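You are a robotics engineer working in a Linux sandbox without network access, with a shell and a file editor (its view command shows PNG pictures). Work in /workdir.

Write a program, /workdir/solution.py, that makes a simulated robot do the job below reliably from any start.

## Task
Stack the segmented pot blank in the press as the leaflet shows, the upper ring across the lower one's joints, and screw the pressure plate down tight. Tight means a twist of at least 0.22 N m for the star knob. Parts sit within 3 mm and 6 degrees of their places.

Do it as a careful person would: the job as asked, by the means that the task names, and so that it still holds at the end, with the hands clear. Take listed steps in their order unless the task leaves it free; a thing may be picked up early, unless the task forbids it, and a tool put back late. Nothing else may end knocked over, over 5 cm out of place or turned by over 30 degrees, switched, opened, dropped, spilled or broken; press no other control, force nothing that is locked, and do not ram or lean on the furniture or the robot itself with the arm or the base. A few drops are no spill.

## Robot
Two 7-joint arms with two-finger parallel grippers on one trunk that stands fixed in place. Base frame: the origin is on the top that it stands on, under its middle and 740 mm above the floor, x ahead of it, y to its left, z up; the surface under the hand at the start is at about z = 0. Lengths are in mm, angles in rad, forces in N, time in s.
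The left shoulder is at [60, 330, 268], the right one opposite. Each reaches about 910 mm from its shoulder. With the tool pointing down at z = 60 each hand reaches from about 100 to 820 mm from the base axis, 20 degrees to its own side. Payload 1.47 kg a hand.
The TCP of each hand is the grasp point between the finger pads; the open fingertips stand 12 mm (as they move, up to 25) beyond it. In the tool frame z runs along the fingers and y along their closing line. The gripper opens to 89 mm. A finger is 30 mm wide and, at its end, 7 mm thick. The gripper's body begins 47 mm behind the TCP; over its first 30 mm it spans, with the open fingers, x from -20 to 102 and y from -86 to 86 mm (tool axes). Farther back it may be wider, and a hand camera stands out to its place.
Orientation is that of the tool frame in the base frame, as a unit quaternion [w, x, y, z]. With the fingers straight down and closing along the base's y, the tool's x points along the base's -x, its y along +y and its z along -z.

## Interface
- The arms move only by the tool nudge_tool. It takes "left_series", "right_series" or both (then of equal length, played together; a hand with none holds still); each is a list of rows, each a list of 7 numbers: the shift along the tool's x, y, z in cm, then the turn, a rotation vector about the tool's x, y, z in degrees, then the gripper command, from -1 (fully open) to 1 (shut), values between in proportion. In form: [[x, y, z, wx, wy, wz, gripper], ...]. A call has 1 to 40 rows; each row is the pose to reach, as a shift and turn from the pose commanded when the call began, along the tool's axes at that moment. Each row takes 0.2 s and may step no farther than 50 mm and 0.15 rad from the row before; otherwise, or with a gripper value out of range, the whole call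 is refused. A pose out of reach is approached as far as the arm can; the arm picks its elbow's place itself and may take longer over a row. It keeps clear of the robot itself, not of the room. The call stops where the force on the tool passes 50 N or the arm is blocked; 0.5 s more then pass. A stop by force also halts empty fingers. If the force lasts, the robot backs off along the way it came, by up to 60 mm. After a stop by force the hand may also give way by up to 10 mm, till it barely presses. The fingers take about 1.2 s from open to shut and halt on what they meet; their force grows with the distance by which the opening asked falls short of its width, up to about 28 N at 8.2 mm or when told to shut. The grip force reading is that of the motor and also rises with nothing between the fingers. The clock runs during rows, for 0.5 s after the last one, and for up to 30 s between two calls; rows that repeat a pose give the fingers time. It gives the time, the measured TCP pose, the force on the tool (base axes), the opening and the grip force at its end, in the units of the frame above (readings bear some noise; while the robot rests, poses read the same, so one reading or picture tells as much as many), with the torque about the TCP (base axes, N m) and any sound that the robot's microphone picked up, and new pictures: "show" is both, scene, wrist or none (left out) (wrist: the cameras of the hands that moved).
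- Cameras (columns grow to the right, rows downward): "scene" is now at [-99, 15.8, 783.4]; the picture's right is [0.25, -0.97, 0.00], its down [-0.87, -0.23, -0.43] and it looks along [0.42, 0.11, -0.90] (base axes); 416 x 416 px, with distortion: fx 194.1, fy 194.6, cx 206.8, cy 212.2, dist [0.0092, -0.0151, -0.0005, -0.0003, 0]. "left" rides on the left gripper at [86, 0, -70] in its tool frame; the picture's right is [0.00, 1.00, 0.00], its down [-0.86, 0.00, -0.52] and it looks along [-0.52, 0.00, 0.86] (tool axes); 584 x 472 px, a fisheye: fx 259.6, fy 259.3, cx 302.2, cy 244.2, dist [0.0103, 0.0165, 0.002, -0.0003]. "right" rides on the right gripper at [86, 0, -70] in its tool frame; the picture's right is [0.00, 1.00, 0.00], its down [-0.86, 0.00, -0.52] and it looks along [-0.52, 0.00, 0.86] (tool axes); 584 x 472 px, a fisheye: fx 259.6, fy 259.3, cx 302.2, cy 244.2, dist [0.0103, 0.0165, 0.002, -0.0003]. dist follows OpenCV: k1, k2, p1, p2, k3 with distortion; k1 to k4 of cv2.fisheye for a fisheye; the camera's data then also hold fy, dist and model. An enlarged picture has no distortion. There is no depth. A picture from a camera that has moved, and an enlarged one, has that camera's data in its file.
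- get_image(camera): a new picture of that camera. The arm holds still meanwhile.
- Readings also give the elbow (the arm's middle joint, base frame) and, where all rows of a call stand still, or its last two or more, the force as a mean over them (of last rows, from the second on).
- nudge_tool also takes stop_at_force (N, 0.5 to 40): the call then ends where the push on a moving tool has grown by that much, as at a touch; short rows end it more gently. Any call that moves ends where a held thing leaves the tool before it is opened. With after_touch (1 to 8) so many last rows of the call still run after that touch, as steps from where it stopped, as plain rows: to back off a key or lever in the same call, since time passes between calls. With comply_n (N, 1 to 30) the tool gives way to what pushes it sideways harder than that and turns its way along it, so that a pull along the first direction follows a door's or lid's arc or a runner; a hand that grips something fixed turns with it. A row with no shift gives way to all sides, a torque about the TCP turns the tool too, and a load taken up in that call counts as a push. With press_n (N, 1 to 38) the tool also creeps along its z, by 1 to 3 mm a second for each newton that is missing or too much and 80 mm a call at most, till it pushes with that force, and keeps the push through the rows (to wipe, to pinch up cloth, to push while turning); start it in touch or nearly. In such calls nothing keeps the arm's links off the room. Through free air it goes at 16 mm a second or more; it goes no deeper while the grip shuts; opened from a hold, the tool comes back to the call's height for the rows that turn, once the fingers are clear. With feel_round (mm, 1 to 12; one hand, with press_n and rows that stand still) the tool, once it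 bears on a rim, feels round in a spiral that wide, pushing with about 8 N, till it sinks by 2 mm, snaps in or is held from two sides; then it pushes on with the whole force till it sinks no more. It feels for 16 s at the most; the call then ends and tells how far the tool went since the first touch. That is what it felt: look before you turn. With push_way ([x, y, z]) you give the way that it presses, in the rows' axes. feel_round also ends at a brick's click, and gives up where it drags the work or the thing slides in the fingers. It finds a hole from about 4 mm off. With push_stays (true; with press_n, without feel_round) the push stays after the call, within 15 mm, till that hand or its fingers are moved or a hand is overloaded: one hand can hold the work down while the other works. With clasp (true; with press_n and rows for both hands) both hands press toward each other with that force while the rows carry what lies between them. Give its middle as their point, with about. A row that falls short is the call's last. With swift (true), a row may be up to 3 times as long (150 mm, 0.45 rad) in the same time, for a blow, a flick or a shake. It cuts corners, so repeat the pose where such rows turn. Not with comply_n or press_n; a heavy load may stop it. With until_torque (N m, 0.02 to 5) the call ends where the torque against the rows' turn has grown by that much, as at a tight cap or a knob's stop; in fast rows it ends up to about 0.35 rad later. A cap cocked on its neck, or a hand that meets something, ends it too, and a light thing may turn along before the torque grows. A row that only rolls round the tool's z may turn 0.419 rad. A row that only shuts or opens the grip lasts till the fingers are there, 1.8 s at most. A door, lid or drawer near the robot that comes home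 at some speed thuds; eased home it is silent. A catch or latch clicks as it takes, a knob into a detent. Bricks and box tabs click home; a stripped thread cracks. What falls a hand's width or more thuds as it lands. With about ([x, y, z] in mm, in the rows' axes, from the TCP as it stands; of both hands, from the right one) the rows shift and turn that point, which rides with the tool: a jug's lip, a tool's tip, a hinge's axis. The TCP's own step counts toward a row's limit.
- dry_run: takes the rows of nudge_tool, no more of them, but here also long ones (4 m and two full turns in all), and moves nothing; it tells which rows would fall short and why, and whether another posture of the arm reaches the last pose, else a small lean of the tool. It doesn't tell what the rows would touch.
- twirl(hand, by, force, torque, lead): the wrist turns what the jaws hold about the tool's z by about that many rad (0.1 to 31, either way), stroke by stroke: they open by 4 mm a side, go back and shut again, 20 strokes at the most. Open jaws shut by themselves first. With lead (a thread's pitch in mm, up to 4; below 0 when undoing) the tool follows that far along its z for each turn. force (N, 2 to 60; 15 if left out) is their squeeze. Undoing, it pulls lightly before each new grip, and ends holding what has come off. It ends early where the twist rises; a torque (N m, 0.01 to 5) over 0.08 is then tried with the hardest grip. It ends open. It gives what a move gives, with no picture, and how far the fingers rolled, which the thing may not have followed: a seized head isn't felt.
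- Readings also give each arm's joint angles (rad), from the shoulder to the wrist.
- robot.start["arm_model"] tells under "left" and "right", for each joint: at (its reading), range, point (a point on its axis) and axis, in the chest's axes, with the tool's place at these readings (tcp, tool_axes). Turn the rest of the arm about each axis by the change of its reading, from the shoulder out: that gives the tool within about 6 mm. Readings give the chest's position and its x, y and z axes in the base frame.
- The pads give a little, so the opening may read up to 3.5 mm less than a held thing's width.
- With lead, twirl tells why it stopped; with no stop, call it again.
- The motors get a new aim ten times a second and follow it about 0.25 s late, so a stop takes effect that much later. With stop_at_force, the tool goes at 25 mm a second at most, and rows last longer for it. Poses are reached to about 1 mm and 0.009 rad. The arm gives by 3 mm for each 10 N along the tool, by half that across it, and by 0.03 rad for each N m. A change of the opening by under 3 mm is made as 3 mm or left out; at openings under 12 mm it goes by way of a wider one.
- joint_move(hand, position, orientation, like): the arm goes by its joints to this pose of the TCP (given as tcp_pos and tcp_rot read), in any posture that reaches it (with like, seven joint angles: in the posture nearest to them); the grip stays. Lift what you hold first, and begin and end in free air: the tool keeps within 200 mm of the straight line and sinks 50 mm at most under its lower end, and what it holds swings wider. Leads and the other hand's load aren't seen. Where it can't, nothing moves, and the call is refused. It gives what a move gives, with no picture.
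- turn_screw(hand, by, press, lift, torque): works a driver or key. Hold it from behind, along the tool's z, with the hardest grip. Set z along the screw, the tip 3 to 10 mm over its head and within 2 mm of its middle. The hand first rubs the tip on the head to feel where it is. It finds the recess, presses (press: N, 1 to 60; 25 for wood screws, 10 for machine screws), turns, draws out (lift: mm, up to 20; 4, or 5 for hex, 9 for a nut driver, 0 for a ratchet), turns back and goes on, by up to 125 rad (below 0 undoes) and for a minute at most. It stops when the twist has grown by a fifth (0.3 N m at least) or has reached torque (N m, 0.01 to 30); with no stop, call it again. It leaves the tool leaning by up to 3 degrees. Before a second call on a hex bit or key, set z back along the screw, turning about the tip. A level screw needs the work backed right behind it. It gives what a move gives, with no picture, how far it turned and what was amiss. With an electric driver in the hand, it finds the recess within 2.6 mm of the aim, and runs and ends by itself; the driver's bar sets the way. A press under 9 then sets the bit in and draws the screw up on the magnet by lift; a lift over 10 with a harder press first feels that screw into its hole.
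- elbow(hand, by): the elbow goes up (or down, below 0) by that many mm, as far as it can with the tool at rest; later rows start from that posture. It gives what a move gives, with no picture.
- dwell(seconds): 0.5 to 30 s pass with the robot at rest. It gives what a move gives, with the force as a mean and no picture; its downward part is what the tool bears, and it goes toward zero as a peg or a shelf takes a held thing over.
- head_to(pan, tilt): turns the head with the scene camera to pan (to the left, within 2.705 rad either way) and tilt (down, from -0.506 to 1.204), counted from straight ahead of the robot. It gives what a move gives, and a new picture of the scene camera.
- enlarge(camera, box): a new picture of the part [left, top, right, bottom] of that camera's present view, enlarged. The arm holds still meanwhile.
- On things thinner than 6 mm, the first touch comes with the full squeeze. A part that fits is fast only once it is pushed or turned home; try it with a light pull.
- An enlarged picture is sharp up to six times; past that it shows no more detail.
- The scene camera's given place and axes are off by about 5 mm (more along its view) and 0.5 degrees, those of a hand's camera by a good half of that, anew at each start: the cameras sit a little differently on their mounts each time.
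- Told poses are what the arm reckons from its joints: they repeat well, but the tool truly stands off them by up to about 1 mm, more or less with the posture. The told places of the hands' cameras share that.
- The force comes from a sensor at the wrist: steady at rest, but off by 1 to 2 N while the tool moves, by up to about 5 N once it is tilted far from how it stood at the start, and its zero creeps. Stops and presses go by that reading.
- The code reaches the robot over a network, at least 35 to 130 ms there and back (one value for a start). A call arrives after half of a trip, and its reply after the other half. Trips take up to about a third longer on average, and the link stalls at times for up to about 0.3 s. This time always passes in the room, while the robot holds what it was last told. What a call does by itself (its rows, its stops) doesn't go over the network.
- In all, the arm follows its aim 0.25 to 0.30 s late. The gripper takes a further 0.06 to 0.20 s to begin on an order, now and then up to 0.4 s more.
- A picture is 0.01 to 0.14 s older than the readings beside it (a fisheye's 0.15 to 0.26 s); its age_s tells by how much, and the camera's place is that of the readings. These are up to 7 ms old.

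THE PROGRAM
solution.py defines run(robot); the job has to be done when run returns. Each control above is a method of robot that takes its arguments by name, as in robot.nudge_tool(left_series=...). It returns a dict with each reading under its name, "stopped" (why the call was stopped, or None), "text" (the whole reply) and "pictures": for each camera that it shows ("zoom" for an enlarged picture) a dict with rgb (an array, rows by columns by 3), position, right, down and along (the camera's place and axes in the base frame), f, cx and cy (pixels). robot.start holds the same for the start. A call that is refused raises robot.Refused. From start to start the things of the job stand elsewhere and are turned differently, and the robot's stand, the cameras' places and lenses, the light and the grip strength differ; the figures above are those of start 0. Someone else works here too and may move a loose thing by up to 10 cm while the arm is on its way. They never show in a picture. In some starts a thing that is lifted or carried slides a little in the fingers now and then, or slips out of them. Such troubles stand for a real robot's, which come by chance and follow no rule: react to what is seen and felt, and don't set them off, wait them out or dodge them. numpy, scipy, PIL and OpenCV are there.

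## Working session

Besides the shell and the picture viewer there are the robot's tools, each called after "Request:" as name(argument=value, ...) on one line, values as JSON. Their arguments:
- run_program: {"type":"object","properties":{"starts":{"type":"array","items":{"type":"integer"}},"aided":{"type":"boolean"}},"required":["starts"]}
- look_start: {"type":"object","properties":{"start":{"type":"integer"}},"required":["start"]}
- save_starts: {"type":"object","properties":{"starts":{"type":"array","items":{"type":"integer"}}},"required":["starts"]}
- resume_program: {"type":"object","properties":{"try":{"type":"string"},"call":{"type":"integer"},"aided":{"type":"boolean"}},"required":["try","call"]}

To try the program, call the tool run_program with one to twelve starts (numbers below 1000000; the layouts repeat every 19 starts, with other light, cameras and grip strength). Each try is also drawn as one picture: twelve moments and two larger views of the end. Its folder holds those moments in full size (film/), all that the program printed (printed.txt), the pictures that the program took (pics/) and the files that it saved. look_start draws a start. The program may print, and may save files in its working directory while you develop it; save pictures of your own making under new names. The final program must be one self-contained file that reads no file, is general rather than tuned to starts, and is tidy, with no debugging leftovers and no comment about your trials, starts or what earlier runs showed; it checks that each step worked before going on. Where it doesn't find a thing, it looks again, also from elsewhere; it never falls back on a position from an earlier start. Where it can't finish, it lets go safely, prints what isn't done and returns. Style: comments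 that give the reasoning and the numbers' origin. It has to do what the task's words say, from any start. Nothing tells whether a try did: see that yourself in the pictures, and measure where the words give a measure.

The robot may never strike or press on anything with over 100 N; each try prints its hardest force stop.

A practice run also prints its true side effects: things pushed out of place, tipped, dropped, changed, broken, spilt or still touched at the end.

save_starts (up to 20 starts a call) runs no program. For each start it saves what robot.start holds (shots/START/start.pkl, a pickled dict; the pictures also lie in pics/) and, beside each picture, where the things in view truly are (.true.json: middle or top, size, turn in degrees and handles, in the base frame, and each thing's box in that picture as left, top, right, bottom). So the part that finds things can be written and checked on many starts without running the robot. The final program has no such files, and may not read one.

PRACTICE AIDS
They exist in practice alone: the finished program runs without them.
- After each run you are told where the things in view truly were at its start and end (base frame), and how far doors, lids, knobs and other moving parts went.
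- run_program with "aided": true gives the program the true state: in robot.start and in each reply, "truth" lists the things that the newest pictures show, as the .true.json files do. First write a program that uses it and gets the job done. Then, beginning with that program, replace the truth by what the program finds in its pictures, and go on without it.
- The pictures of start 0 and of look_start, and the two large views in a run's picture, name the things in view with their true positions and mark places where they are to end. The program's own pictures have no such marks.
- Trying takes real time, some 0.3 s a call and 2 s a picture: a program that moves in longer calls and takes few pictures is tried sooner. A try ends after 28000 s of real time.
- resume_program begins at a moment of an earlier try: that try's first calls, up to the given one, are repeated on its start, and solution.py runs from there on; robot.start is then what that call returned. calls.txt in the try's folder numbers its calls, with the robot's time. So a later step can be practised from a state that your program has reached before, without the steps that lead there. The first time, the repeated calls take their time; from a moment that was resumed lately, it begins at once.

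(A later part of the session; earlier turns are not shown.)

```bash
cd /workdir && cat src/30_arm.py src/40_motion.py
```

```text
# ------------------------------------------------------------------------------------------------
# The arm's kinematics and its bulk
# ------------------------------------------------------------------------------------------------
# Balls that cover the links, read off pictures of the arm: the link's number, the middle (from the
# shoulder, with all joints at zero and the arm upright) and the radius. The left arm is the
# mirror image.
LINK_BALLS = np.array([
    (0, 0, 0, -262, 62), (0, -65, 0, -240, 35), (0, 0, 0, -215, 48), (0, 0, 0, -175, 48),
    (0, 0, 0, -135, 48), (0, 0, 0, -95, 48), (0, 0, 0, -55, 48),
    (1, 0, 0, 0, 50), (1, 0, 45, 0, 48),
    (2, 0, 92, 0, 46), (2, 0, 88, 55, 44), (2, 0, 68, 110, 48), (2, 0, 15, 150, 52),
    (3, 0, 0, 205, 45), (3, 20, 0, 255, 48), (3, 52, -10, 293, 48),
    (4, 52, -72, 293, 44), (4, 25, -68, 345, 42), (4, 0, -38, 400, 44), (4, -25, 0, 450, 42),
    (5, -25, 0, 500, 38), (5, -25, 0, 545, 36), (5, -25, 0, 590, 36), (5, -25, 0, 635, 40),
    (6, -25, 30, 635, 38), (6, -65, 25, 640, 40), (6, -101, 0, 640, 44), (6, -101, 0, 690, 42)], float)

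# The same for the gripper, in the tool frame: its body, the camera with its shroud, and one
# finger with its linkage, whose y counts from the pad's face.
BODY_BALLS = np.array([
    (0, 0, -140, 42), (0, 14, -105, 39), (0, -14, -105, 39), (0, 30, -70, 23), (0, -30, -70, 23),
    (30, 25, -72, 25), (30, -25, -72, 25), (55, 0, -85, 34), (82, 0, -80, 24)], float)
FINGER_BALLS = np.array([
    (11, 4, 20, 5), (-11, 4, 20, 5), (0, 5, 19, 6), (0, 7, 5, 9), (0, 8, -15, 12), (0, 25, -33, 11),
    (0, 42, -45, 10)], float)


def tip_length(opening):
    """How far the fingertips stand beyond the TCP: they swing on an arc, from 25 mm to 12 mm."""
    return 25 - 13 * ((opening - 14) / 75) ** 2


def hand_balls(opening):
    finger = FINGER_BALLS + [0, opening / 2, 0, 0] + np.outer(FINGER_BALLS[:, 2] > -20, [0, 0, tip_length(opening) - 25, 0])
    return np.vstack([BODY_BALLS, finger, finger * [1, -1, 1, 1]])


def ball_gaps(a, a_radii, b, b_radii):
    """The least gap between two sets of balls, for each of many postures."""
    squares = (a ** 2).sum(-1)[..., :, None] + (b ** 2).sum(-1)[..., None, :] - 2 * a @ np.swapaxes(b, -1, -2)
    return (np.sqrt(np.maximum(squares, 0.0)) - a_radii[:, None] - b_radii).min((-1, -2))


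class Kinematics:
    """One arm's chain, worked out for many postures (rows of seven joint angles) at once."""

    def __init__(self, start, hand):
        model = start["arm_model"][hand]
        chest = pose(start["chest position"], np.array(start["chest axes"]).T)
        self.limits = np.array(model["range"])
        self.points = apply(chest, model["point"])
        self.axes = unit(np.array(model["axis"]) @ chest[:3, :3].T)
        self.shoulder = self.points[0].copy()
        self.sense = np.sign(self.axes[0, 2])       # the left arm's roll joints count the other way
        # Refer everything to the posture with all joints at zero.
        to_zero = self.links(-np.array([model["at"]]))[0]
        self.tool = to_zero[7] @ chest @ pose(model["tcp"], Rotation.from_matrix(
            np.array(model["tool_axes"]).T).as_matrix())
        self.points = np.array([apply(link, point) for link, point in zip(to_zero, self.points)])
        self.axes = np.array([link[:3, :3] @ axis for link, axis in zip(to_zero, self.axes)])

    def links(self, postures):
        frames = np.tile(np.eye(4), (len(postures), 8, 1, 1))
        for i, (point, axis) in enumerate(zip(self.points, self.axes)):
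            cross = np.cross(np.eye(3), axis)
            angles = postures[:, i, None, None]
            step = frames[:, i + 1]
            step[:, :3, :3] += np.sin(angles) * cross + (1 - np.cos(angles)) * (cross @ cross)
            step[:, :3, 3] = point - step[:, :3, :3] @ point
            frames[:, i + 1] = frames[:, i] @ step
        return frames

    def tool_poses(self, postures):
        return self.links(postures)[:, 7] @ self.tool

    def solve(self, goals, postures, rounds=30):
        """Damped least squares from the given postures; also tells which of them got there."""
        postures = np.array(postures, float)
        goals = np.broadcast_to(goals, (len(postures), 4, 4))
        for _ in range(rounds):
            links = self.links(postures)
            tools = links[:, 7] @ self.tool
            axes = np.einsum("nijk,ik->nij", links[:, :7, :3, :3], self.axes)
            points = np.einsum("nijk,ik->nij", links[:, :7, :3, :3], self.points) + links[:, :7, :3, 3]
            twist = Rotation.from_matrix(goals[:, :3, :3] @ np.swapaxes(tools[:, :3, :3], 1, 2)).as_rotvec()
            errors = np.c_[(goals[:, :3, 3] - tools[:, :3, 3]) / 300, twist]    # 300 mm weigh as 1 rad
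            if np.abs(errors).max() < 1e-4:
                break
            rates = np.concatenate([np.cross(axes, tools[:, None, :3, 3] - points) / 300, axes], axis=2)
            square = np.swapaxes(rates, 1, 2) @ rates + 1e-3 * np.eye(6)
            steps = (rates @ np.linalg.solve(square, errors[..., None]))[..., 0]
            postures += steps * np.minimum(1, 0.5 / (np.abs(steps).max(1, keepdims=True) + 1e-9))
            postures[:, ::2] = wrap(postures[:, ::2])
        return postures, (np.abs(errors).max(1) < 1e-3) & (self.slack(postures) > 0)

    def slack(self, postures):
        """How far each posture is from its nearest joint limit."""
        return np.minimum(postures - self.limits[:, 0], self.limits[:, 1] - postures).min(-1)

    def seeds(self, goal):
        """Postures to search from: the elbow up or swung aside, the wrist plain or rolled over."""
        towards = azimuth(goal[:3, 3] - self.shoulder)
        wrist = towards - azimuth(goal[:3, 0])
        seeds = [(towards - swing, tip, swing, 2.0, roll, 0.9, wrist + roll)
                 for swing, tip in ((0, 0.1), (0.6, 0.6), (-0.6, 0.6), (1.2, 0.9), (-1.2, 0.9),
                                    (1.0, -0.6), (-1.0, -0.6))
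                 for roll in (0, 1.2, -1.2, 2.5, -2.5)]
        seeds = np.array(seeds)
        seeds[:, ::2] = wrap(self.sense * seeds[:, ::2])
        return seeds

    def balls(self, postures, in_tool):
        """Middles and radii of the links' balls and then of those given in the tool frame."""
        links = self.links(postures)
        numbers = np.r_[LINK_BALLS[:, 0].astype(int), np.full(len(in_tool), 7)]
        middles = np.vstack([LINK_BALLS[:, 1:4] * [1, self.sense, 1] + self.shoulder,
                             apply(self.tool, in_tool[:, :3])])
        frames = links[:, numbers]
        middles = np.einsum("nbjk,bk->nbj", frames[..., :3, :3], middles) + frames[..., :3, 3]
        return middles, np.r_[LINK_BALLS[:, 4], in_tool[:, 3]], numbers


# The head's mast: its foot, and the bar that leans back from there.
MAST_BALLS = np.array([(0, 0, 0, 45)] + [(15 - 0.265 * z, 0, 55 + z, 27) for z in range(0, 680, 35)], float)


def own_clearance(middles, radii, numbers):
    """The gap between the far end of an arm and its near end, for each posture."""
    gaps = [ball_gaps(middles[:, far], radii[far], middles[:, near], radii[near])
            for far, near in ((numbers >= 5, numbers <= 2), (numbers == 7, (numbers == 3) | (numbers == 4)),
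                              (numbers == 4, numbers <= 1))]
    return np.min(gaps, axis=0)


# ------------------------------------------------------------------------------------------------
# Moving an arm
# ------------------------------------------------------------------------------------------------
FULL_OPENING = 88.8
TOUCH = 4.0         # twice what the force reading is off by while the tool moves
NO_LOAD = np.zeros((0, 4))
CAMERA_IN_TOOL = pose((86, 0, -70), np.array([[0, -0.8557, -0.5175], [1, 0, 0], [0, -0.5175, 0.8557]]))

# Upper arm upright, shoulder housing turned backwards, forearm out to the arm's own side: the
# least in the way of the other arm, with the hand higher than anything on the bench.
PARKED = np.array([-2.5, 0.04, 1.3, 1.65, 0.0, 1.7, 0.0])


def camera_at(place, side, lean):
    """The tool's pose that puts its camera at this place."""
    tool = pose(axes=tool_axes(side, lean))
    return shifted(tool, place - (tool @ CAMERA_IN_TOOL)[:3, 3])


class Arm:
    """One arm: its readings, the pose that it was last told, and its ways to move."""

    def __init__(self, rig, hand):
        self.rig, self.hand = rig, hand
        self.kinematics = Kinematics(rig.robot.start, hand)
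        self.read(rig.robot.start)
        self.aim = self.tcp.copy()
        self.asked_opening = FULL_OPENING
        self.load = NO_LOAD                 # balls, in the tool frame, that cover what it holds
        self.mount = np.eye(4)              # where its camera truly sits, from where it is told to
        self.press = None                   # the press as this arm sees it, its own small errors included
        self.parked = False
        self.lens = rig.robot.start["pictures"][hand]
        self.random = np.random.default_rng(0)

    def read(self, reply):
        w, x, y, z = reply[self.hand + "_tcp_rot"]
        self.tcp = pose(reply[self.hand + "_tcp_pos"], Rotation.from_quat([x, y, z, w]).as_matrix())
        self.posture = np.array(reply[self.hand + "_joint angles"])
        self.opening = reply[self.hand + "_gripper_width"]
        self.force = np.array(reply[self.hand + "_ft_force"])

    @property
    def other(self):
        return self.rig.arms["left" if self.hand == "right" else "right"]

    # Room ---------------------------------------------------------------------------------------
    def clearances(self, postures, in_tool, solids, other_posture, pads=True):
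        """For each posture, the gap to the robot itself and the gap to the things in the room."""
        middles, radii, numbers = self.kinematics.balls(postures, in_tool)
        others, other_radii, _ = self.other.kinematics.balls(other_posture[None], hand_balls(FULL_OPENING))
        moving = numbers >= 2
        to_robot = np.minimum(own_clearance(middles, radii, numbers), ball_gaps(
            middles[:, moving], radii[moving],
            np.vstack([others[0], MAST_BALLS[:, :3]]), np.r_[other_radii, MAST_BALLS[:, 3]]))
        counted = np.r_[LINK_BALLS[:, 0] >= 3, pads | (in_tool[:, 2] < -20)]
        middles, radii = middles[:, counted], radii[counted]
        to_room = middles[..., 2].copy()
        for solid in solids:
            low = middles[..., 2] - radii < solid.corners()[:, 2].max() + 40
            to_room[low] = np.minimum(to_room[low], solid.distance(middles[low]))
        return to_robot, (to_room - radii).min(1)

    def postures_for(self, poses, opening, solids, pads=True):
        """The postures at the first pose from which the tool can go on through the other poses.

        They come as (cost, posture), cheapest first, with the other arm taken to be parked. The
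        controller keeps some 20 mm from the robot's body, so the cost rises steeply as the gap
        between the balls shrinks towards that. The pads may be left out where they are meant to
        come close to things.
        """
        kinematics = self.kinematics
        postures = np.vstack([kinematics.seeds(poses[-1]), self.posture])
        costs = np.zeros(len(postures))
        for number, goal in enumerate(poses[::-1]):
            solved, reached = kinematics.solve(goal, postures)
            if number:
                reached &= np.abs(solved - postures).max(1) < 1.0
            postures, costs = solved[reached], costs[reached]
            if not len(postures):
                return []
            to_robot, to_room = self.clearances(postures, hand_balls(opening), solids, PARKED, pads)
            slack = kinematics.slack(postures)
            costs = np.maximum(costs, 0.25 * np.maximum(0, 45 - to_robot) + 0.1 * np.maximum(0, 25 - to_room)
                               + 20 * np.maximum(0, 0.25 - slack) + 5 * np.maximum(0, 0.7 - postures[:, 3]))
            fine = (to_robot > 8) & (to_room > 6) & (slack > 0.04)
            postures, costs = postures[fine], costs[fine]
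            if not len(postures):
                return []
        # Plain postures are best: the elbow up, the wrist not rolled over.
        costs += 0.8 * np.abs(postures[:, 2]) + 0.6 * np.abs(postures[:, 4])
        return [(costs[i], postures[i]) for i in np.argsort(costs)]

    def gaps_now(self, postures):
        in_tool = np.vstack([hand_balls(self.opening), self.load])
        return self.clearances(postures, in_tool, self.rig.solids(), self.other.posture)

    # Long moves, by the joints --------------------------------------------------------------------
    def leg_is_clear(self, start, end, needed):
        count = int(np.max(np.abs(end - start) * [30, 30, 20, 20, 10, 10, 6])) + 2   # steps of about 20 mm
        gaps = self.gaps_now(np.linspace(start, end, count))
        return all(gap.min() >= least for gap, least in zip(gaps, needed))

    def route(self, goal, direct):
        """Postures to pass through on a clear way to the goal: straight, or by one or two more."""
        start = self.posture
        needed = [min(want, gap.min() - 3) for want, gap in zip((28, 18), self.gaps_now(np.array([start, goal])))]
        if direct and self.leg_is_clear(start, goal, needed):
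            return [goal]
        routes = []
        for rise in (50, 100, 160, 250):
            ends = np.array([start, goal, (start + goal) / 2])
            raised, reached = self.kinematics.solve(shifted(self.kinematics.tool_poses(ends), rise * UP), ends)
            routes += [[raised[i] for i in pick] for pick in ([0], [1], [2], [0, 1]) if reached[pick].all()]
        spread = 0.3 + 0.25 * np.abs(goal - start)
        for _ in range(150):
            ends = [start + (goal - start) * self.random.uniform(low, low + 0.5) for low in (0, 0.5)]
            routes.append([end + spread * self.random.normal(size=7) for end in ends][self.random.integers(2):])
        routes = [route for route in routes if self.kinematics.slack(np.array(route)).min() > 0.1]
        routes.sort(key=lambda route: norm(np.diff([start, *route, goal], axis=0) * [3, 3, 2, 2, 1, 1, 0.3]).sum()
                    + 0.5 * len(route))
        for route in routes if direct else routes[self.random.integers(1, 6):]:
            stops = [start, *route, goal]
            if all(self.leg_is_clear(a, b, needed) for a, b in zip(stops, stops[1:])):
                return stops[1:]
        raise Unreachable(f"the {self.hand} arm finds no clear way")

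    def joint_leg(self, posture):
        """One leg, halved until the tool keeps well within what joint_move allows it to stray."""
        path = self.kinematics.tool_poses(np.linspace(self.posture, posture, 12))
        places = path[:, :3, 3]
        strays = norm(places - np.linspace(places[0], places[-1], 12)).max()
        if strays > 130 or places[:, 2].min() < min(places[0, 2], places[-1, 2]) - 30:
            self.joint_leg((self.posture + posture) / 2)
            return self.joint_leg(posture)
        x, y, z, w = Rotation.from_matrix(path[-1, :3, :3]).as_quat().tolist()
        reply = self.rig.call("joint_move", hand=self.hand, position=places[-1].tolist(),
                              orientation=[w, x, y, z], like=posture.tolist())
        self.aim = self.tcp.copy() if reply["stopped"] else path[-1]
        if reply["stopped"]:
            raise Trouble(f"the {self.hand} arm was stopped on its way: {reply['stopped']}")

    def follow_route(self, posture):
        self.parked = False
        for attempt in range(4):
            try:
                for stop in self.route(posture, direct=attempt == 0):
                    self.joint_leg(stop)
                return
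            except self.rig.robot.Refused as refusal:
                reason = refusal
        raise Unreachable(f"the {self.hand} arm may not go there: {reason}")

    def park(self):
        if not self.parked:
            self.follow_route(PARKED)
            self.parked = True

    def travel(self, options):
        """Goes to the plainest of some (cost, posture) that is near at hand, the other arm parked."""
        if not options:
            raise Unreachable(f"the {self.hand} arm cannot reach a pose")
        self.other.park()
        self.follow_route(min(options, key=lambda option: option[0] + 0.3 * norm(option[1] - self.posture))[1])

    def travel_to(self, goal):
        self.travel(self.postures_for([goal], self.opening, self.rig.solids()))

    # Short moves, along straight lines ------------------------------------------------------------
    def rows(self, goal, step):
        shift = self.aim[:3, :3].T @ (goal[:3, 3] - self.aim[:3, 3])
        twist = turn_between(self.aim[:3, :3], goal[:3, :3])
        count = int(max(norm(shift) / step, norm(twist) / 0.12)) + 1
        grip = 1 - 2 * self.asked_opening / FULL_OPENING
        return [[*(shift * share / 10).tolist(), *np.degrees(twist * share).tolist(), grip]
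                for share in np.linspace(0, 1, min(count, 39) + 1)[1:]]

    def can_move(self, goal):
        reply = self.rig.robot.dry_run(**{self.hand + "_series": self.rows(goal, 30)})
        return "fall short" not in reply["text"]

    def move(self, goal, guard=None, step=30.0, **options):
        """Goes straight to the goal, or to a touch of that many N; tells whether it was stopped."""
        if guard:
            options["stop_at_force"] = guard
        reply = self.rig.call("nudge_tool", show="none", **{self.hand + "_series": self.rows(goal, step)}, **options)
        lost = reply["stopped"] or norm(self.tcp[:3, 3] - goal[:3, 3]) > 4
        # A stop leaves the commanded pose where the tool got to. The commanded axes are known
        # better than they read, unless the stop came in the middle of a turn.
        turned = norm(turn_between(self.tcp[:3, :3], goal[:3, :3])) > 0.02
        self.aim = pose(self.tcp[:3, 3], (self.tcp if turned else goal)[:3, :3]) if lost else goal.copy()
        return bool(lost)

    def shift(self, by, **options):
        return self.move(shifted(self.aim, by), **options)

    def feel(self, goal, step):
        """Goes to the goal unless something is in the way; tells whether something was.

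        A jerk of the arm can pass for a touch, so a touch counts when it comes again at one spot.
        """
        for _ in range(5):
            before = self.tcp[:3, 3]
            if not self.move(goal, guard=TOUCH, step=step):
                return False
            if norm(self.tcp[:3, 3] - before) < 1.5:
                break
        return True

    def settle(self, place, **options):
        """Takes out the joints' dead band (about 0.5 mm at the tool) with small level moves."""
        for _ in range(3):
            error = (place - self.tcp[:3, 3]) * [1, 1, 0]
            if norm(error) < 0.4 or self.shift(0.8 * error, **options):
                break

    def set_opening(self, opening):
        if opening != self.asked_opening:
            self.asked_opening = opening
            self.move(self.aim)

    # Seeing ---------------------------------------------------------------------------------------
    def look(self, points=None):
        """A picture from the hand's camera: all of its view, or enlarged round the given points."""
        self.rig.call("dwell", seconds=0.5)     # a picture is up to 0.26 s old, and the arm follows late
        if points is None:
            picture = self.rig.robot.get_image(camera=self.hand)["pictures"][self.hand]
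        else:
            pixels = project(self.lens, self.tcp @ CAMERA_IN_TOOL, points)
            height, width = self.lens["rgb"].shape[:2]
            low = np.clip(pixels.min(0), 0, [width - 40, height - 40])
            high = np.clip(pixels.max(0), low + 40, [width, height])
            picture = self.rig.robot.enlarge(camera=self.hand, box=[int(v) for v in (*low, *high)])["pictures"]["zoom"]
        return self.view(picture)

    def view(self, picture):
        return View(picture, self.mount, hand_solids(self.tcp, self.opening))
```

```bash
cd /workdir && cat src/50_plan.py src/60_bench.py
```

```text
# ------------------------------------------------------------------------------------------------
# Places and grips
# ------------------------------------------------------------------------------------------------
HOVER = 60.0        # the hand looks at a part from this far above its grip, and carries it as high

# Over the lower ring the hand's knuckle and body would meet the rod, so the hand leans along the
# segment, towards the camera: the body is thin on the other side. 16 degrees leave some 5 mm.
LEAN = np.radians(16)
# A segment on its side tips back from 45 degrees on; at 57 the hand's knuckle would touch the bench.
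TIP_BACK = np.radians(53)
GRIP_DEPTH = 8.0    # of the fingertips on a segment; a leaning pad's lower corner goes 4 mm deeper


class Place:
    """Where a part belongs, in the press's frame, and the leans that the hand may have there."""

    def __init__(self, name, title, frame, leans):
        self.name, self.title, self.frame, self.leans = name, title, frame, leans
        self.outward = unit(frame[:3, 3] * [1, 1, 0])

    @property
    def ring(self):
        return LOWER_RING if self in LOWER_RING else UPPER_RING

    def miss(self, press, frame):
        """How far a segment at this frame is off, as a share of the 3 mm and 6 degrees allowed."""
        off = inverse(press @ self.frame) @ frame
        return max(norm(off[:2, 3] - [0, norm(self.frame[:2, 3]) - RING_RADIUS]) / 3,
                   abs(azimuth(off[:3, 0])) / np.radians(6))


def ring_places(upper):
    # The lower ring's channel sets its radius. The upper ring lies free, so it gets 0.7 mm more,
    # which opens each joint by as much and keeps a segment from nudging its neighbours.
    radius, leans = (RING_RADIUS + 0.7, (0.0, LEAN, -LEAN)) if upper else (RING_RADIUS, (LEAN,))
    return [Place(wood, f"{('first', 'second')[half]} {wood} segment of the {'upper' if upper else 'lower'} ring",
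                  level_pose(0, 0, BOARD_TOP + upper * SEG_HEIGHT, number * np.pi / 3 + half * np.pi + upper * UPPER_TURN)
                  @ level_pose(radius, 0, 0, np.pi / 2), leans)
            for number, wood in enumerate(WOODS) for half in (0, 1)]


LOWER_RING, UPPER_RING = ring_places(False), ring_places(True)
PLATE_PLACE = Place("plate", "pressure plate", pose(UP * (BOARD_TOP + 2 * SEG_HEIGHT)), (0.0, LEAN, -LEAN))
KNOB_PLACE = Place("knob", "star knob", shifted(PLATE_PLACE.frame, UP * HUB_TOP), (0.0,))
PLACES = [*LOWER_RING, *UPPER_RING, PLATE_PLACE, KNOB_PLACE]


class Grip:
    """A hold from above: the tool's frame in the part's own, and the width between the pads.

    The side where the camera stands counts from the part's x; along shifts the pads that way.
    """

    def __init__(self, part, side, lean, along=0.0, depth=None):
        self.tag = (side, lean, along, depth)
        if part.shape is not SEGMENT:
            self.width, depth = (2 * HUB_RADIUS if part.shape is PLATE else KNOB_WIDTH), 13.0
        else:
            self.width = SEG_LENGTH if abs(np.sin(side)) > 0.5 else SEG_WIDTH if part.flat else SEG_HEIGHT
            depth = depth or GRIP_DEPTH
            # A leaning pad overhangs on one side. Set back by half of that, it takes up the least
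            # room between the neighbours in the ring.
            along -= (depth + 15 * np.sin(abs(lean))) * np.tan(lean) / 2 if abs(lean) <= LEAN else 0.0
        side += azimuth(part.frame[:3, 0])
        axes = tool_axes(side, lean)
        top = part.solids()[-1].corners()[:, 2].max()
        tip = np.r_[part.middle[:2], top - depth] + along * heading(side)
        self.frame = inverse(part.frame) @ pose(tip - tip_length(self.width) * axes[:, 2], axes)


def plain_grips(part, leans):
    """Grips on the middle of two opposite faces."""
    count = 2 if part.shape is SEGMENT else 6
    return [Grip(part, side, lean) for side in np.arange(count) * 2 * np.pi / count for lean in leans]


def awkward_grips(part):
    """Groups of grips, the best first, that will at least get a part out of a tight spot."""
    steep = np.radians([0, 30, -30, 45, -45])
    if part.shape is not SEGMENT:
        return [plain_grips(part, (0.0, LEAN, -LEAN, *steep[1:3]))]
    sides = [Grip(part, side, lean, along) for side in (0, np.pi) for lean in steep for along in (0, -15, 15)]
    if not part.flat:
        # A shallow grip leaves room under the lower finger when the segment is tipped back.
        return [[Grip(part, side, 0.0, 0.0, 6.0) for side in (0, np.pi)], sides]
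    # Also by the two sharp ends, which lie on the long side; at last by the top 3 mm, over the board.
    ends = [Grip(part, side, 0.0, -np.sin(side) * out) for side in (np.pi / 2, -np.pi / 2) for out in (6, 18)]
    return [sides + ends, [Grip(part, side, 0.0, 0.0, 2.8) for side in (0, np.pi)]]


def on_bench(part, axes, x, y):
    """The part with these axes, its middle over that spot and its lowest point on the bench."""
    there = Part(part.name, pose(axes=axes))
    there.frame = pose((x - there.middle[0], y - there.middle[1], -there.solids()[0].corners()[:, 2].min()), axes)
    return there


def pad_gap(tool, opening, solids):
    """The least gap between the two pads, which the balls cover too coarsely, and the solids."""
    heights = np.arange(0, 43, 6)
    points = np.array([(x, side * (opening / 2 + share * thick), tip_length(opening) - height)
                       for height, thick in zip(heights, np.interp(heights, (10, 42), (7, 15)))
                       for x in np.linspace(-15, 15, 7) for side in (-1, 1) for share in (0, 1)])
    points = apply(tool, points)
    return min([points[:, 2].min()] + [solid.distance(points).min() for solid in solids])


def widest_opening(width, tool, solids):
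    """An opening at which the pads go down round a part and miss all else, or None."""
    for spare, gap in ((17, 4), (11, 2), (6, 1)):
        if min(pad_gap(tool, width + spare, solids), pad_gap(tool, width, solids)) > gap:
            return width + spare
    return None


def load_balls(part, grip):
    """Balls, in the tool frame, that cover a part held by this grip."""
    if part.shape is PLATE:
        balls = np.c_[at_height(circle(50, 12), PLATE_THICK / 2), np.full(12, 19)]
    elif part.shape is KNOB:
        balls = np.array([[0, 0, KNOB_HEIGHT / 2, 24]])
    else:
        balls = np.array([[x, 0, SEG_HEIGHT / 2, 17] for x in (-24, 0, 24)])
    return np.c_[apply(inverse(grip), balls[:, :3]), balls[:, 3]]


def way_in(place, press, spin=0.0):
    """Frames of a part on its way: where the arm's long move ends, close above its place, in it."""
    seat = press @ place.frame @ level_pose(0, 0, 0, spin)
    outward = press[:3, :3] @ place.outward
    if place.name in WOODS:
        # From outside, as the knuckle can't pass over the rod; then 8 mm above the ring's top.
        return shifted(seat, 45 * outward + 55 * UP), shifted(seat, 4 * outward + (SEG_HEIGHT + 8) * UP), seat
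    above = ROD_TOP - seat[2, 3]
    return shifted(seat, (above + 45) * UP), shifted(seat, (above + 8) * UP), seat


class Pick:
    """One way to take a part: the arm, the grip, the opening and the postures above the part."""

    def __init__(self, rig, arm, part, grip):
        self.arm, self.part, self.grip, self.tag = arm, part, grip, (arm.hand, *grip.tag)
        self.rest = turn_z(-azimuth(part.frame[:3, 0])) @ part.frame[:3, :3]       # which way up it lay
        tool, solids = part.frame @ grip.frame, rig.solids(without=part, rod=False)
        self.opening = None if self.tag in part.failed else widest_opening(grip.width, tool, solids)
        self.postures = self.opening and arm.postures_for([shifted(tool, HOVER * UP), tool], self.opening, solids, False)
        self.cost = np.inf
        if self.postures:
            # Room for the pads is worth something, and so is not having to change arms.
            self.cost = self.postures[0][0] + 0.15 * (17 + grip.width - self.opening) + 0.5 * arm.parked
# ------------------------------------------------------------------------------------------------
# Knowing what lies where
# ------------------------------------------------------------------------------------------------
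KIT_REACH = 620.0       # the kit lies round its press; farther off stand the things of other jobs

# Until the leaflet is found: the bench is taken as cluttered up to the rod's height, and its far
# half as tall as a leaflet.
UNKNOWN_BENCH = [Prism(rectangle(-100, 900, -1200, 1200), 0, ROD_TOP), Prism(rectangle(400, 900, -1200, 1200), 0, LEAFLET_TOP)]

# Places for a hand's camera to look from, on its own side. It looks down and a little ahead, which
# shows some 700 mm of bench each way. The further ones show what the arms' bases and the press hide.
SURVEY = [(270, 130, 440), (270, 480, 440)]
FURTHER_SURVEY = [(200, 0, 400), (230, 600, 400), (340, 300, 420), (330, -60, 420)]


class Rig:
    """The robot, and what it knows of the bench."""

    def __init__(self, robot):
        self.robot = robot
        self.arms = {hand: Arm(self, hand) for hand in HANDS}
        self.press = self.leaflet = None
        self.loose = []         # the parts on the bench
        self.placed = {}        # the parts in the press, by their places
        self.span = None        # the stretch of bench, in y, that is known to hold only the kit

    def call(self, name, **arguments):
        reply = getattr(self.robot, name)(**arguments)
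        for arm in self.arms.values():
            arm.read(reply)
        return reply

    def solids(self, without=None, rod=True):
        if self.leaflet is None:
            return UNKNOWN_BENCH
        solids = [LEAFLET.moved(self.leaflet), *PRESS.at(self.press)[:1 + rod]]
        for low, high in ((-1500, self.span[0]), (self.span[1], 1500)):
            solids += [Prism(rectangle(100, 900, low, high), 0, ROD_TOP),
                       Prism(rectangle(self.leaflet[0, 3], 900, low, high), 0, LEAFLET_TOP)]
        return solids + [solid for part in [*self.loose, *self.placed.values()] if part is not without
                         for solid in part.solids()]

    def look_from(self, arm, place):
        """A wide picture from above; place counts y towards the arm's own side."""
        arm.set_opening(FULL_OPENING)
        arm.travel_to(camera_at(np.multiply(place, (1, np.sign(arm.kinematics.shoulder[1]), 1)), np.pi, -0.3))
        return arm.look()

    def survey(self):
        views = {arm: [arm.view(self.robot.start["pictures"][arm.hand])] for arm in self.arms.values()}
        press = leaflet = None
        for places in (SURVEY, FURTHER_SURVEY):
            for arm in self.arms.values():
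                views[arm] += [self.look_from(arm, place) for place in places]
            seen = [view for own in views.values() for view in own]
            press = find_press(seen)
            leaflet = None if press is None else find_leaflet(seen, press)
            if leaflet is not None:
                break
        else:
            raise Trouble("the press and its leaflet are not to be found")
        self.press, self.leaflet, self.span = press, leaflet, press[1, 3] + np.array([-400.0, 400.0])
        for arm in sorted(self.arms.values(), key=lambda arm: arm.parked):
            self.calibrate(arm)
            for view in views[arm]:
                view.mount = arm.mount
        measured = [arm.press for arm in self.arms.values() if arm.press is not None]
        if not measured:
            raise Trouble("neither camera can measure the press")
        self.press = measured[0]
        better = find_leaflet(seen, self.press)
        self.leaflet = leaflet if better is None else better
        for view in seen:
            self.take_in(view)

    def press_views(self, arm):
        """Enlarged pictures of the press from three sides, as far as the arm gets there."""
        centre = self.press[:3, 3]
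        corners = PRESS.solids[0].moved(self.press @ np.diag([1.15, 1.15, 1, 1])).corners()
        views = []
        for side in azimuth(centre - arm.kinematics.shoulder) + np.array([-2.0, 0.0, 2.0]):
            try:
                arm.travel_to(camera_at(centre + 125 * heading(side) + 275 * UP, side, 0.0))
                views.append(arm.look(corners))
            except Unreachable:
                continue
        return views

    def calibrate(self, arm):
        """Finds how the camera sits on the hand, and the press, from several sides of the press.

        The camera's errors turn with the hand while the press stays, which tells them apart. An
        arm that is too far off to manage that can still fetch parts nearer.
        """
        views = self.press_views(arm)
        if len(views) > 1:
            # The mount is told to be off by about 3 mm and 0.3 degrees.
            press, share = fit_edges(views, PRESS, self.press, LEVEL_SPREADS, (10, 6, 3, 2, 1.5),
                                     mount_spreads=(3, 3, 3, 0.006, 0.006, 0.006))
            debug("calibrated", arm.hand, len(views), press, share, views[0].mount)
            if share > 0.6:
                arm.press, arm.mount = press, views[0].mount

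    def press_in(self, arm, views, held=()):
        """The press as these pictures show it. What the arm or the camera are off by in this very
        posture, they are off by for the press and the parts alike."""
        press, share = fit_edges(views, PRESS, arm.press, (1, 1, 1e-3, 1e-5, 1e-5, 0.003), (2.5, 1.5),
                                 [solid for part in (*held, *self.placed.values()) for solid in part.solids()])
        debug("    press", inverse(arm.press) @ press, share)
        return press if share > 0.5 else arm.press

    def measure(self, views, part, spread):
        """A part's frame and clarity, if it lies level at the height that it is thought to."""
        upright = np.abs(part.frame[2, :3]) > 0.9       # which of its own axes points up
        spreads = np.r_[np.where(upright, 1e-3, spread), np.where(upright & (part.shape is not PLATE), 0.07, 1e-5)]
        return locate(views, part.shape, part.frame, spreads, self.solids(without=part))

    def take_in(self, view):
        """Brings the list of loose parts up to date with a wide picture."""
        for part in list(self.loose):
            part.doubt += 0.2           # someone may have moved it since
            colour = top_colour(view, part, self.solids(without=part)[:3])
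            if colour is not None and norm(part.middle - view.eye) < 550 and abs(colour[0]) < 0.06:
                self.loose.remove(part)         # bare bench
        for seen in find_parts(view, [*PRESS.at(self.press), LEAFLET.moved(self.leaflet)]):
            twins = [part for part in self.loose if part.overlaps(seen)]
            if norm(seen.middle - self.press[:3, 3]) > KIT_REACH or any(twin.doubt < seen.doubt for twin in twins):
                continue
            known = next((twin for twin in twins if twin.name == seen.name), seen)
            if norm(known.middle - seen.middle) > 8:
                known.failed.clear()
            known.frame, known.doubt = seen.frame, seen.doubt
            self.loose = [part for part in self.loose if part not in twins] + [known]
            # A hand at a part reaches 130 mm beyond it.
            self.span = np.array([min(self.span[0], seen.middle[1] - 130), max(self.span[1], seen.middle[1] + 130)])

    def lying(self, name):
        return [part for part in self.loose if part.name == name]

    def search(self, name):
        """Looks all over the bench until a part of this name shows."""
        for place in SURVEY + FURTHER_SURVEY:
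            for arm in sorted(self.arms.values(), key=lambda arm: arm.parked):
                try:
                    self.take_in(self.look_from(arm, place))
                except Unreachable:
                    continue
                if self.lying(name):
                    return
        raise Trouble(f"no {name} is to be found on the bench")
```

```bash
cd /workdir && cat src/70_job.py; cat dev/debug.py dev/t_ref2.py
```

```text
# ------------------------------------------------------------------------------------------------
# Handling the parts
# ------------------------------------------------------------------------------------------------
TRIES = 10          # for each part
KNOB_TORQUE = 0.33  # N m: half as much again as the 0.22 that count as tight


class Job(Rig):
    def __init__(self, robot):
        super().__init__(robot)
        self.held = None        # the pick by which a part is in a hand
        self.in_doubt = False   # whether the stack has to be looked over before going on

    def call(self, name, **arguments):
        reply = super().call(name, **arguments)
        if self.held and self.held.arm.opening < self.held.grip.width - 5:      # the pads give by up to 3.5 mm
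            pick, self.held = self.held, None
            pick.arm.load, pick.arm.aim = NO_LOAD, pick.arm.tcp.copy()
            raise Slipped(pick)
        return reply

    # Choosing -----------------------------------------------------------------------------------
    def entry(self, arm, place, grip):
        """The postures for bringing a part to its place by this grip, and the spin of a round one."""
        spins = [0.0]
        if place.name not in WOODS:
            # The wrist has the most room to turn with the camera pointing away from the shoulder.
            away = azimuth(arm.press[:3, 3] - arm.kinematics.shoulder)
            spins = away - azimuth((arm.press @ grip.frame)[:3, 0]) + np.array([0.0, 0.8, -0.8])
        solids = self.solids(rod=False)
        for spin in spins:
            postures = arm.postures_for([frame @ grip.frame for frame in way_in(place, arm.press, spin)],
                                        grip.width, solids, False)
            if postures:
                return postures, spin
        return [], 0.0

    def direct_pick(self, parts, place):
        """The easiest way to take one of these parts straight to the place, or None."""
        picks = [Pick(self, arm, part, grip) for part in parts if part.flat for grip in plain_grips(part, place.leans)
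                 for arm in self.arms.values() if arm.press is not None]
        best, least = None, np.inf
        for pick in sorted(picks, key=lambda pick: pick.cost):
            if pick.cost >= least:
                break
            postures = self.entry(pick.arm, place, pick.grip)[0]
            # An upright hand needs the least room between the neighbours.
            cost = pick.cost + postures[0][0] + 4 * abs(pick.grip.tag[1] - place.leans[0]) if postures else np.inf
            if cost < least:
                best, least = pick, cost
        return best

    def awkward_pick(self, parts):
        for rank in range(2):
            picks = [Pick(self, arm, part, grip) for part in parts for group in awkward_grips(part)[rank:rank + 1]
                     for grip in group for arm in self.arms.values()]
            picks = [pick for pick in picks if pick.postures]
            if picks:
                return min(picks, key=lambda pick: pick.cost + abs(pick.grip.tag[1]))
        return None

    def free_spot(self, pick, place):
        """A near spot where the held part can be set down and then be taken well."""
        arm, part = pick.arm, pick.part
        x, y = np.meshgrid(np.arange(150, 520, 30), np.arange(self.span[0], self.span[1], 30))
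        spots = np.c_[x.ravel(), y.ravel(), np.full(x.size, 5.0)]
        room = np.min([solid.distance(spots) for solid in self.solids()], axis=0)
        reach = np.min([norm((spots - each.kinematics.shoulder)[:, :2]) for each in self.arms.values()], axis=0)
        room -= PLATE_RADIUS if part.shape is PLATE else SEG_LENGTH / 2
        costs = norm(spots - arm.tcp[:3, 3]) + 8 * np.maximum(0, 45 - room) + 3 * np.maximum(0, 300 - reach)
        spots = spots[[i for i in np.argsort(costs) if room[i] > 15][:40:4]]
        axes = arm.tcp[:3, :3] @ pick.grip.frame[:3, :3].T
        lying = turn_z(azimuth(axes[:, 0])) @ pick.rest
        fallback = None
        for rolls in ([0.0],) if pick.rest[2, 2] > 0.9 else ([TIP_BACK, -TIP_BACK], [0.0]):
            for spot, spin, roll in product(spots, np.radians([0, 45, -45, 90, -90, 135, -135, 180]), rolls):
                there = on_bench(part, turn_z(spin) @ lying @ turn([roll, 0, 0]), *spot[:2])
                down = Pick(self, arm, there, pick.grip)
                if down.cost < 4 + 3 * abs(roll):
                    fallback = fallback or down
                    if place is None or not there.flat or self.direct_pick([there], place):
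                        return down
        if fallback is None:
            raise Trouble(f"there is no free spot for the {part.name}")
        return fallback

    # Taking and setting down ----------------------------------------------------------------------
    def take(self, pick):
        arm, part, grip = pick.arm, pick.part, pick.grip
        arm.set_opening(pick.opening)
        part.failed.add(pick.tag)           # until it has worked
        arm.travel(pick.postures)
        expected = part.frame
        view = arm.look()
        self.take_in(view)
        if part not in self.loose:
            raise Trouble(f"the {part.name} is not where it was")
        part.frame, clarity = self.measure([view], part, 4)
        debug("pick", part.name, arm.hand, grip.tag, pick.opening, pick.cost, part.frame, clarity)
        if clarity < 1.7:
            self.loose.remove(part)
            raise Trouble(f"what lies there is no {part.name}")
        # A round part looks the same after a sixth of a turn; keep the turn that the grip counts from.
        spin = azimuth(part.frame[:3, 0]) - azimuth(expected[:3, 0])
        if part.shape is not SEGMENT:
            part.frame = part.frame @ level_pose(0, 0, 0, wrap(spin, part.shape.period) - spin)
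        tool = part.frame @ grip.frame
        change = inverse(expected @ grip.frame) @ tool
        if norm(change[:3, 3]) > 15 or norm(turn_between(np.eye(3), change[:3, :3])) > 0.3 or pad_gap(
                tool, pick.opening, self.solids(without=part)) < 0.5:
            raise Trouble(f"the {part.name} lies otherwise than it seemed to")

        above = shifted(tool, 20 * UP)      # the fingertips just clear the part
        if not arm.can_move(tool):
            raise Unreachable(f"the {arm.hand} arm may not go down to the {part.name}")
        if arm.feel(above, step=10):
            raise Trouble(f"the hand met something above the {part.name}")
        arm.settle(above[:3, 3])
        if arm.feel(shifted(arm.aim, -20 * UP), step=4) and arm.tcp[2, 3] > tool[2, 3] + 2:
            raise Trouble(f"the fingers met something at the {part.name}")
        arm.settle(tool[:3, 3], guard=TOUCH)
        arm.set_opening(0)
        debug("gripped", arm.opening, arm.tcp[:3, 3] - tool[:3, 3], arm.force)
        if not -4 < arm.opening - grip.width < 3:
            arm.set_opening(pick.opening)
            raise Trouble(f"the fingers missed the {part.name}")
        self.loose.remove(part)
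        part.failed.clear()
        self.held, arm.load = pick, load_balls(part, grip.frame)
        arm.shift(HOVER * UP)

    def let_go(self, spare):
        arm, self.held = self.held.arm, None
        arm.load = NO_LOAD
        arm.set_opening(arm.opening + spare)

    def put_aside(self, place):
        """Sets the held part down on the bench; a segment that lay on its side is tipped back."""
        pick = self.held
        arm = pick.arm
        down = self.free_spot(pick, place)
        tool = down.part.frame @ pick.grip.frame
        arm.travel(down.postures)
        arm.feel(shifted(tool, 12 * UP), step=10)
        arm.feel(shifted(tool, -5 * UP), step=2)
        debug("put aside", down.part.frame, arm.tcp[:3, 3] - tool[:3, 3])
        self.let_go(down.opening - pick.grip.width)
        arm.shift(-25 * arm.aim[:3, 2], step=5)
        arm.shift(HOVER * UP)
        self.take_in(arm.look())

    # Into the press ---------------------------------------------------------------------------------
    def line_up(self, place, spin):
        """Measures the held part and the press in one picture; gives the tool's pose at the seat."""
        arm, part, grip = self.held.arm, self.held.part, self.held.grip
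        view = arm.look()
        # One picture can't tell a shift along the line of sight, but a part only slides downwards.
        part.frame, clarity = locate([view], part.shape, arm.tcp @ inverse(grip.frame), (0.39, 0.39, 3, 0.01, 0.01, 0.01))
        debug("line up", place.title, "slid", grip.frame @ inverse(arm.tcp) @ part.frame, clarity)
        if clarity < 1.35:
            raise Trouble(f"the {part.name} has shifted too far in the fingers")
        grip.frame = inverse(part.frame) @ arm.tcp
        return way_in(place, self.press_in(arm, [view], [part]), spin)[2] @ grip.frame

    def bring(self, place):
        """Carries the held part to just above its place; gives the tool's pose at the seat."""
        arm, grip = self.held.arm, self.held.grip
        postures, spin = self.entry(arm, place, grip)
        arm.travel(postures)
        if arm.feel(way_in(place, arm.press, spin)[1] @ grip.frame, step=10):
            raise Trouble(f"the {place.name} met something on its way in")
        return self.line_up(place, spin)

    def seat_segment(self, place):
        arm, part = self.held.arm, self.held.part
        tool = self.bring(place)
        outward = self.press[:3, :3] @ place.outward
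        # The ring's joints are half a millimetre wide, but a segment is a wedge: 3 mm farther out it
        # has 2 mm on either side. So it goes down out there, to just above what bears it, and then in.
        clear = (2 + FENCE_HEIGHT * (place in LOWER_RING)) * UP
        out = shifted(tool, 3 * outward + clear)
        arm.move(shifted(out, (arm.aim[2, 3] - out[2, 3]) * UP), guard=TOUCH, step=5)
        if arm.feel(out, step=4) and arm.tcp[2, 3] > out[2, 3] + 1.5:
            raise Trouble(f"the {place.title} met something above its place")
        debug("out", arm.tcp[:3, 3] - out[:3, 3], arm.force)
        if not arm.move(shifted(tool, clear), guard=TOUCH, step=1):
            arm.settle(tool[:3, 3], guard=TOUCH)
        debug("in", arm.tcp[:3, 3] - tool[:3, 3], arm.force)
        arm.shift(-clear - 2 * UP, guard=TOUCH, step=1)
        if arm.tcp[2, 3] > tool[2, 3] + 1.5:
            arm.feel(shifted(arm.aim, (tool[2, 3] - 2 - arm.aim[2, 3]) * UP), step=1)
        debug("down", arm.tcp[:3, 3] - tool[:3, 3], arm.force)
        if arm.tcp[2, 3] > tool[2, 3] + 3:
            raise Trouble(f"the {place.title} does not go down")
        self.let_go(4.5)
        debug("open", arm.opening, arm.force)
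        part.frame = arm.press @ place.frame
        self.placed[place] = part
        arm.shift(30 * UP, step=10)
        arm.shift(45 * outward + 25 * UP)
        view = arm.look()
        frame, clarity = self.measure([view], part, 1.5)
        miss = place.miss(self.press_in(arm, [view]), frame)
        debug("placed", inverse(arm.press @ place.frame) @ frame, clarity, miss)
        # A finished ring gets a closer look in any case, before it is covered.
        self.in_doubt |= clarity < 1.4 or miss > 0.7 or all(each in self.placed for each in place.ring)

    def review(self):
        """Measures the uncovered segments from three sides; those out of place count as loose again."""
        for arm in sorted(self.arms.values(), key=lambda arm: arm.parked):
            views = [] if arm.press is None else self.press_views(arm)
            if len(views) > 1:
                break
        else:
            raise Trouble("the stack cannot be seen")
        press = self.press_in(arm, views)
        ring = UPPER_RING if any(place in self.placed for place in UPPER_RING) else LOWER_RING
        for place in [place for place in ring if place in self.placed and PLATE_PLACE not in self.placed]:
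            part = self.placed[place]
            part.frame, clarity = self.measure(views, part, 4)
            debug("review", place.title, inverse(press @ place.frame) @ part.frame, clarity)
            if clarity < 1.4 or place.miss(press, part.frame) > 0.8:
                print(f"The {place.title} is out of place.")
                del self.placed[place]
                if clarity >= 1.4:
                    self.loose.append(part)
        self.in_doubt = False

    def onto_rod(self, place):
        """Lowers the held plate or knob over the rod's tip; gives the tool's pose at the seat."""
        arm = self.held.arm
        tool = self.bring(place)
        arm.move(shifted(tool, (arm.aim[2, 3] - tool[2, 3]) * UP))
        arm.settle(tool[:3, 3])
        # The tool's height at which the part's underside is level with the rod's top.
        on_tip = tool[2, 3] + ROD_TOP - place.frame[2, 3]
        arm.feel(shifted(arm.aim, (on_tip - 4 - arm.aim[2, 3]) * UP), step=1.5)
        debug("on rod", arm.tcp[:3, 3] - tool[:3, 3], arm.tcp[2, 3] - on_tip, arm.force)
        if arm.tcp[2, 3] > on_tip - 2.5:
            reply = self.call("nudge_tool", show="none", press_n=6, feel_round=4,
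                              **{arm.hand + "_series": arm.rows(arm.aim, 1)})
            arm.aim = pose(arm.tcp[:3, 3], arm.aim[:3, :3])
            debug("felt round", reply["stopped"], reply["text"].splitlines()[-3:], arm.tcp[:3, 3] - tool[:3, 3])
        if arm.tcp[2, 3] > on_tip - 2.5:
            raise Trouble(f"the {place.title} does not go on the rod")
        return tool

    def seat_plate(self, place):
        arm, part = self.held.arm, self.held.part
        tool = self.onto_rod(place)
        for height, step in ((4, 4), (-3, 1)):
            arm.feel(shifted(arm.aim, (tool[2, 3] + height - arm.aim[2, 3]) * UP), step=step)
        debug("down", arm.tcp[:3, 3] - tool[:3, 3], arm.force)
        if arm.tcp[2, 3] > tool[2, 3] + 3:
            raise Trouble("the plate does not go down on the ring")
        self.let_go(12)
        part.frame = arm.press @ place.frame
        self.placed[place] = part
        arm.shift(HOVER * UP)

    def seat_knob(self, place):
        arm, part = self.held.arm, self.held.part
        tool = self.onto_rod(place)
        arm.feel(shifted(arm.aim, -6 * UP), step=1)
        debug("thread", arm.tcp[:3, 3] - tool[:3, 3], arm.force)
        self.held, arm.load = None, NO_LOAD         # the rod holds it from here on
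        for _ in range(8):
            reply = self.call("twirl", hand=arm.hand, by=25, lead=ROD_PITCH, torque=KNOB_TORQUE, force=20)
            debug("twirl", reply["text"].splitlines()[-3:], arm.tcp[:3, 3] - tool[:3, 3], [k for k in reply if "left" not in k and "right" not in k])
            if reply["stopped"]:
                break
        arm.aim = arm.tcp.copy()
        arm.set_opening(KNOB_WIDTH + 21)
        arm.shift(HOVER * UP)
        part.frame = arm.press @ place.frame
        self.placed[place] = part

    # The whole job ----------------------------------------------------------------------------------
    def recover(self, place, trouble):
        """Gets the hands clear and empty."""
        for arm in self.arms.values():
            if arm.tcp[2, 3] < 150:
                arm.shift(min(150 - arm.tcp[2, 3], 75) * UP)
        if self.held:
            self.put_aside(place)
        elif isinstance(trouble, Slipped):
            arm = trouble.pick.arm
            arm.set_opening(FULL_OPENING)
            self.take_in(arm.look())

    def fill(self, place):
        """Takes a part to its place, or at least to a spot from which it can be taken there."""
        if not self.lying(place.name):
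            self.search(place.name)
        parts = self.lying(place.name)
        parts = [part for part in parts if part.frame[2, 3] > BOARD_TOP - 1] or parts      # clear the press first
        pick = self.direct_pick(parts, place)
        if pick:
            self.take(pick)
            return {"plate": self.seat_plate, "knob": self.seat_knob}.get(place.name, self.seat_segment)(place)
        pick = self.awkward_pick(parts)
        if not pick:
            for part in parts:
                part.failed.clear()
            raise Trouble(f"no {place.name} can be taken")
        self.take(pick)
        self.put_aside(place)

    def to_do(self):
        return [place for place in PLACES if place not in self.placed]

    def work(self):
        """Fills the places in the leaflet's order, and tries again where something goes wrong."""
        trouble, spent = None, dict.fromkeys(PLACES, 0.0)
        while self.to_do():
            place = self.to_do()[0]
            try:
                if trouble:
                    self.recover(place, trouble)
                    trouble = None
                if self.in_doubt:
                    self.review()
                else:
                    spent[place] += 0.5
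                    self.fill(place)
            except Trouble as caught:
                print(f"At the {place.title}: {caught}.")
                trouble = caught
                spent[place] += 0.0 if isinstance(caught, Unreachable) else 0.5
                low = [arm for arm in self.arms.values() if norm((arm.tcp - self.press)[:2, 3]) < 130]
                self.in_doubt |= bool(low) and not isinstance(caught, Unreachable)
            if spent[place] > TRIES:
                raise Trouble(f"the {place.title} has had its {TRIES} tries")

    def withdraw(self):
        """Sets down what a hand still holds, and takes the hands clear."""
        for step in (lambda: self.recover(None, None), *(arm.park for arm in self.arms.values())):
            try:
                step()
            except (Trouble, self.robot.Refused) as trouble:
                print(f"While withdrawing: {trouble}.")


def run(robot):
    job = Job(robot)
    try:
        job.survey()
        debug([(part.name, part.middle.round()) for part in job.loose])
        job.work()
    except (Trouble, robot.Refused) as trouble:
        print(f"Giving up: {trouble}.")
    job.withdraw()
    missing = [place.title for place in job.to_do()]
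    print("Not done: " + ", ".join(missing) + "." if missing else "The blank is stacked and the knob is tight.")
def debug(*things):
    def show(t):
        if isinstance(t,np.ndarray) and t.shape==(4,4):
            return '(%.1f %.1f %.1f | %.1f %.1f %.1f)'%(*t[:3,3],*np.degrees(Rotation.from_matrix(t[:3,:3]).as_rotvec()))
        if isinstance(t,np.ndarray): return '['+' '.join('%.1f'%v for v in t.ravel())+']'
        if isinstance(t,(float,np.floating)): return '%.2f'%t
        if isinstance(t,(tuple,list)): return '<'+' '.join(show(v) for v in t)+'>'
        return str(t)
    with open('debug.txt','a') as f: f.write('%d '%CALLS[0]+' '.join(show(t) for t in things)+'\n')
CALLS=[0]
_call=Rig.call
def _counted(self,name,**kw):
    r=_call(self,name,**kw); CALLS[0]=r['t']
    if r['stopped']: debug('STOP',name,r['stopped'].split('; the comm')[0].replace('the force on the tool changed by as much as was asked','F'),len(kw.get('left_series') or kw.get('right_series') or []),*[(a.tcp[:3,3],a.force) for a in self.arms.values() if not a.parked])
    return r
Rig.call=_counted
_print=print
def print(*a): debug('PRINT',*a); _print(*a)
_call2=Rig.call
def _refusing(self,name,**kw):
    try: return _call2(self,name,**kw)
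    except self.robot.Refused as e:
        if name=='joint_move':
            a=self.arms[kw['hand']]; path=np.linspace(a.posture,kw['like'],15); g=a.gaps_now(path)[0]
            debug('REFUSED',str(e)[:50],kw['hand'],np.round(a.posture,2).tolist(),np.round(kw['like'],2).tolist(),np.array(kw['position']),'gaps',g[0],g.min(),g[-1])
        else: debug('REFUSED',name,str(e)[:150])
        raise
Rig.call=_refusing
_fill=Job.fill
def _keeping(self,place):
    import pickle,os
    S=dict(press=self.press,leaflet=self.leaflet,span=self.span,loose=[(p.name,p.frame,p.doubt) for p in self.loose],
           placed={k.title:p.frame for k,p in self.placed.items()},arms={h:(a.press,a.mount,a.aim,a.asked_opening,a.parked) for h,a in self.arms.items()})
    pickle.dump(S,open('state_%04d.pkl'%CALLS[0],'wb')); debug('FILL',place.title)
    return _fill(self,place)
Job.fill=_keeping
from replay import *
st=start(1); k=Kinematics(st,'left')
A=[0.34,-0.18,0.09,2.58,1.28,-0.34,0.01]; B=[0.51,-0.5,-0.28,2.78,1.85,-0.28,-1.12]; C=[0.49,-0.53,-0.43,2.91,2.82,-0.74,-1.85]
L=[(1,C,B),(1,B,A),(1,A,[0.26,-0.18,0.17,2.47,1.3,0.3,0]),(1,A,[0.26,-0.18,0.17,2.47,0.8,-0.33,0]),(1,A,[0.84,-0.17,-0.29,2.41,0.73,-0.37,-0.44]),(1,A,[0.12,0.05,-0.03,2.43,1.27,-0.15,-0.32]),
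(0,A,[0.26,-0.18,0.17,2.47,0.3,-0.33,0]),(0,A,[-0.08,0.01,0.01,2.58,0.24,-0.18,0.59])]
seen=set()
for l in open('runs/015_start1/debug.txt'):
    if 'REFUSED' not in l or int(l.split()[0])<650: continue
    m=re.search(r'(left|right) <(.*?)> <(.*?)>',l)
    if m[0] not in seen: seen.add(m[0]); L.append((0,*[np.array(x.split(),float) for x in (m[2],m[3])]))
box=Prism(rectangle(524,716,-158,262),0,265)
for ok,a,b in L:
    q=np.linspace(a,b,21); P=k.tool_poses(q); p=P[:,:3,3]; m,r,n=k.balls(q,hand_balls(44))
    g=P[:,2,:3]; dev=np.degrees(np.minimum(np.arccos(np.clip(g@g[0],-1,1)),np.arccos(np.clip(g@g[-1],-1,1))).max())
    tot=np.degrees(norm(turn_between(P[0,:3,:3],P[-1,:3,:3])))
    print(ok,p[0].round(),p[10].round(),p[-1].round(),'box %.0f'%(box.distance(m)-r).min(),'tip %.0f dev %.0f tot %.0f'%(np.degrees(np.arccos(np.clip(g@g[0],-1,1))).max(),dev,tot),'maxdq %.2f'%np.abs(q[-1]-q[0]).max())
print('----')
A=np.array([0.3,-0.18,0.12,2.5,1.28,-0.34,0.01])
L=L[:8]+[(ok,A,A+d*np.eye(7)[j]) for ok,j,d in ((1,4,1.0),(1,4,-0.6),(1,4,-0.8),(0,4,-1.0),(0,4,-1.3),(0,6,1.5),(0,6,-1.5),(1,0,0.9),(1,5,-0.5),(0,5,0.9))]+[(0,A,[0.9,-0.3,0.12,2.3,1.28,0.5,0.01])]
for ok,a,b in L:
    q=np.linspace(a,b,21); P=k.tool_poses(q); p=P[:,:3,3]; g=-P[:,2,:3]
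    print(ok,p[-1].round(),g[0],g[10],g[-1],'tip %.0f'%np.degrees(np.arccos(np.clip(g@g[0],-1,1))).max(),'tot %.0f'%np.degrees(norm(turn_between(P[0,:3,:3],P[-1,:3,:3]))))
```

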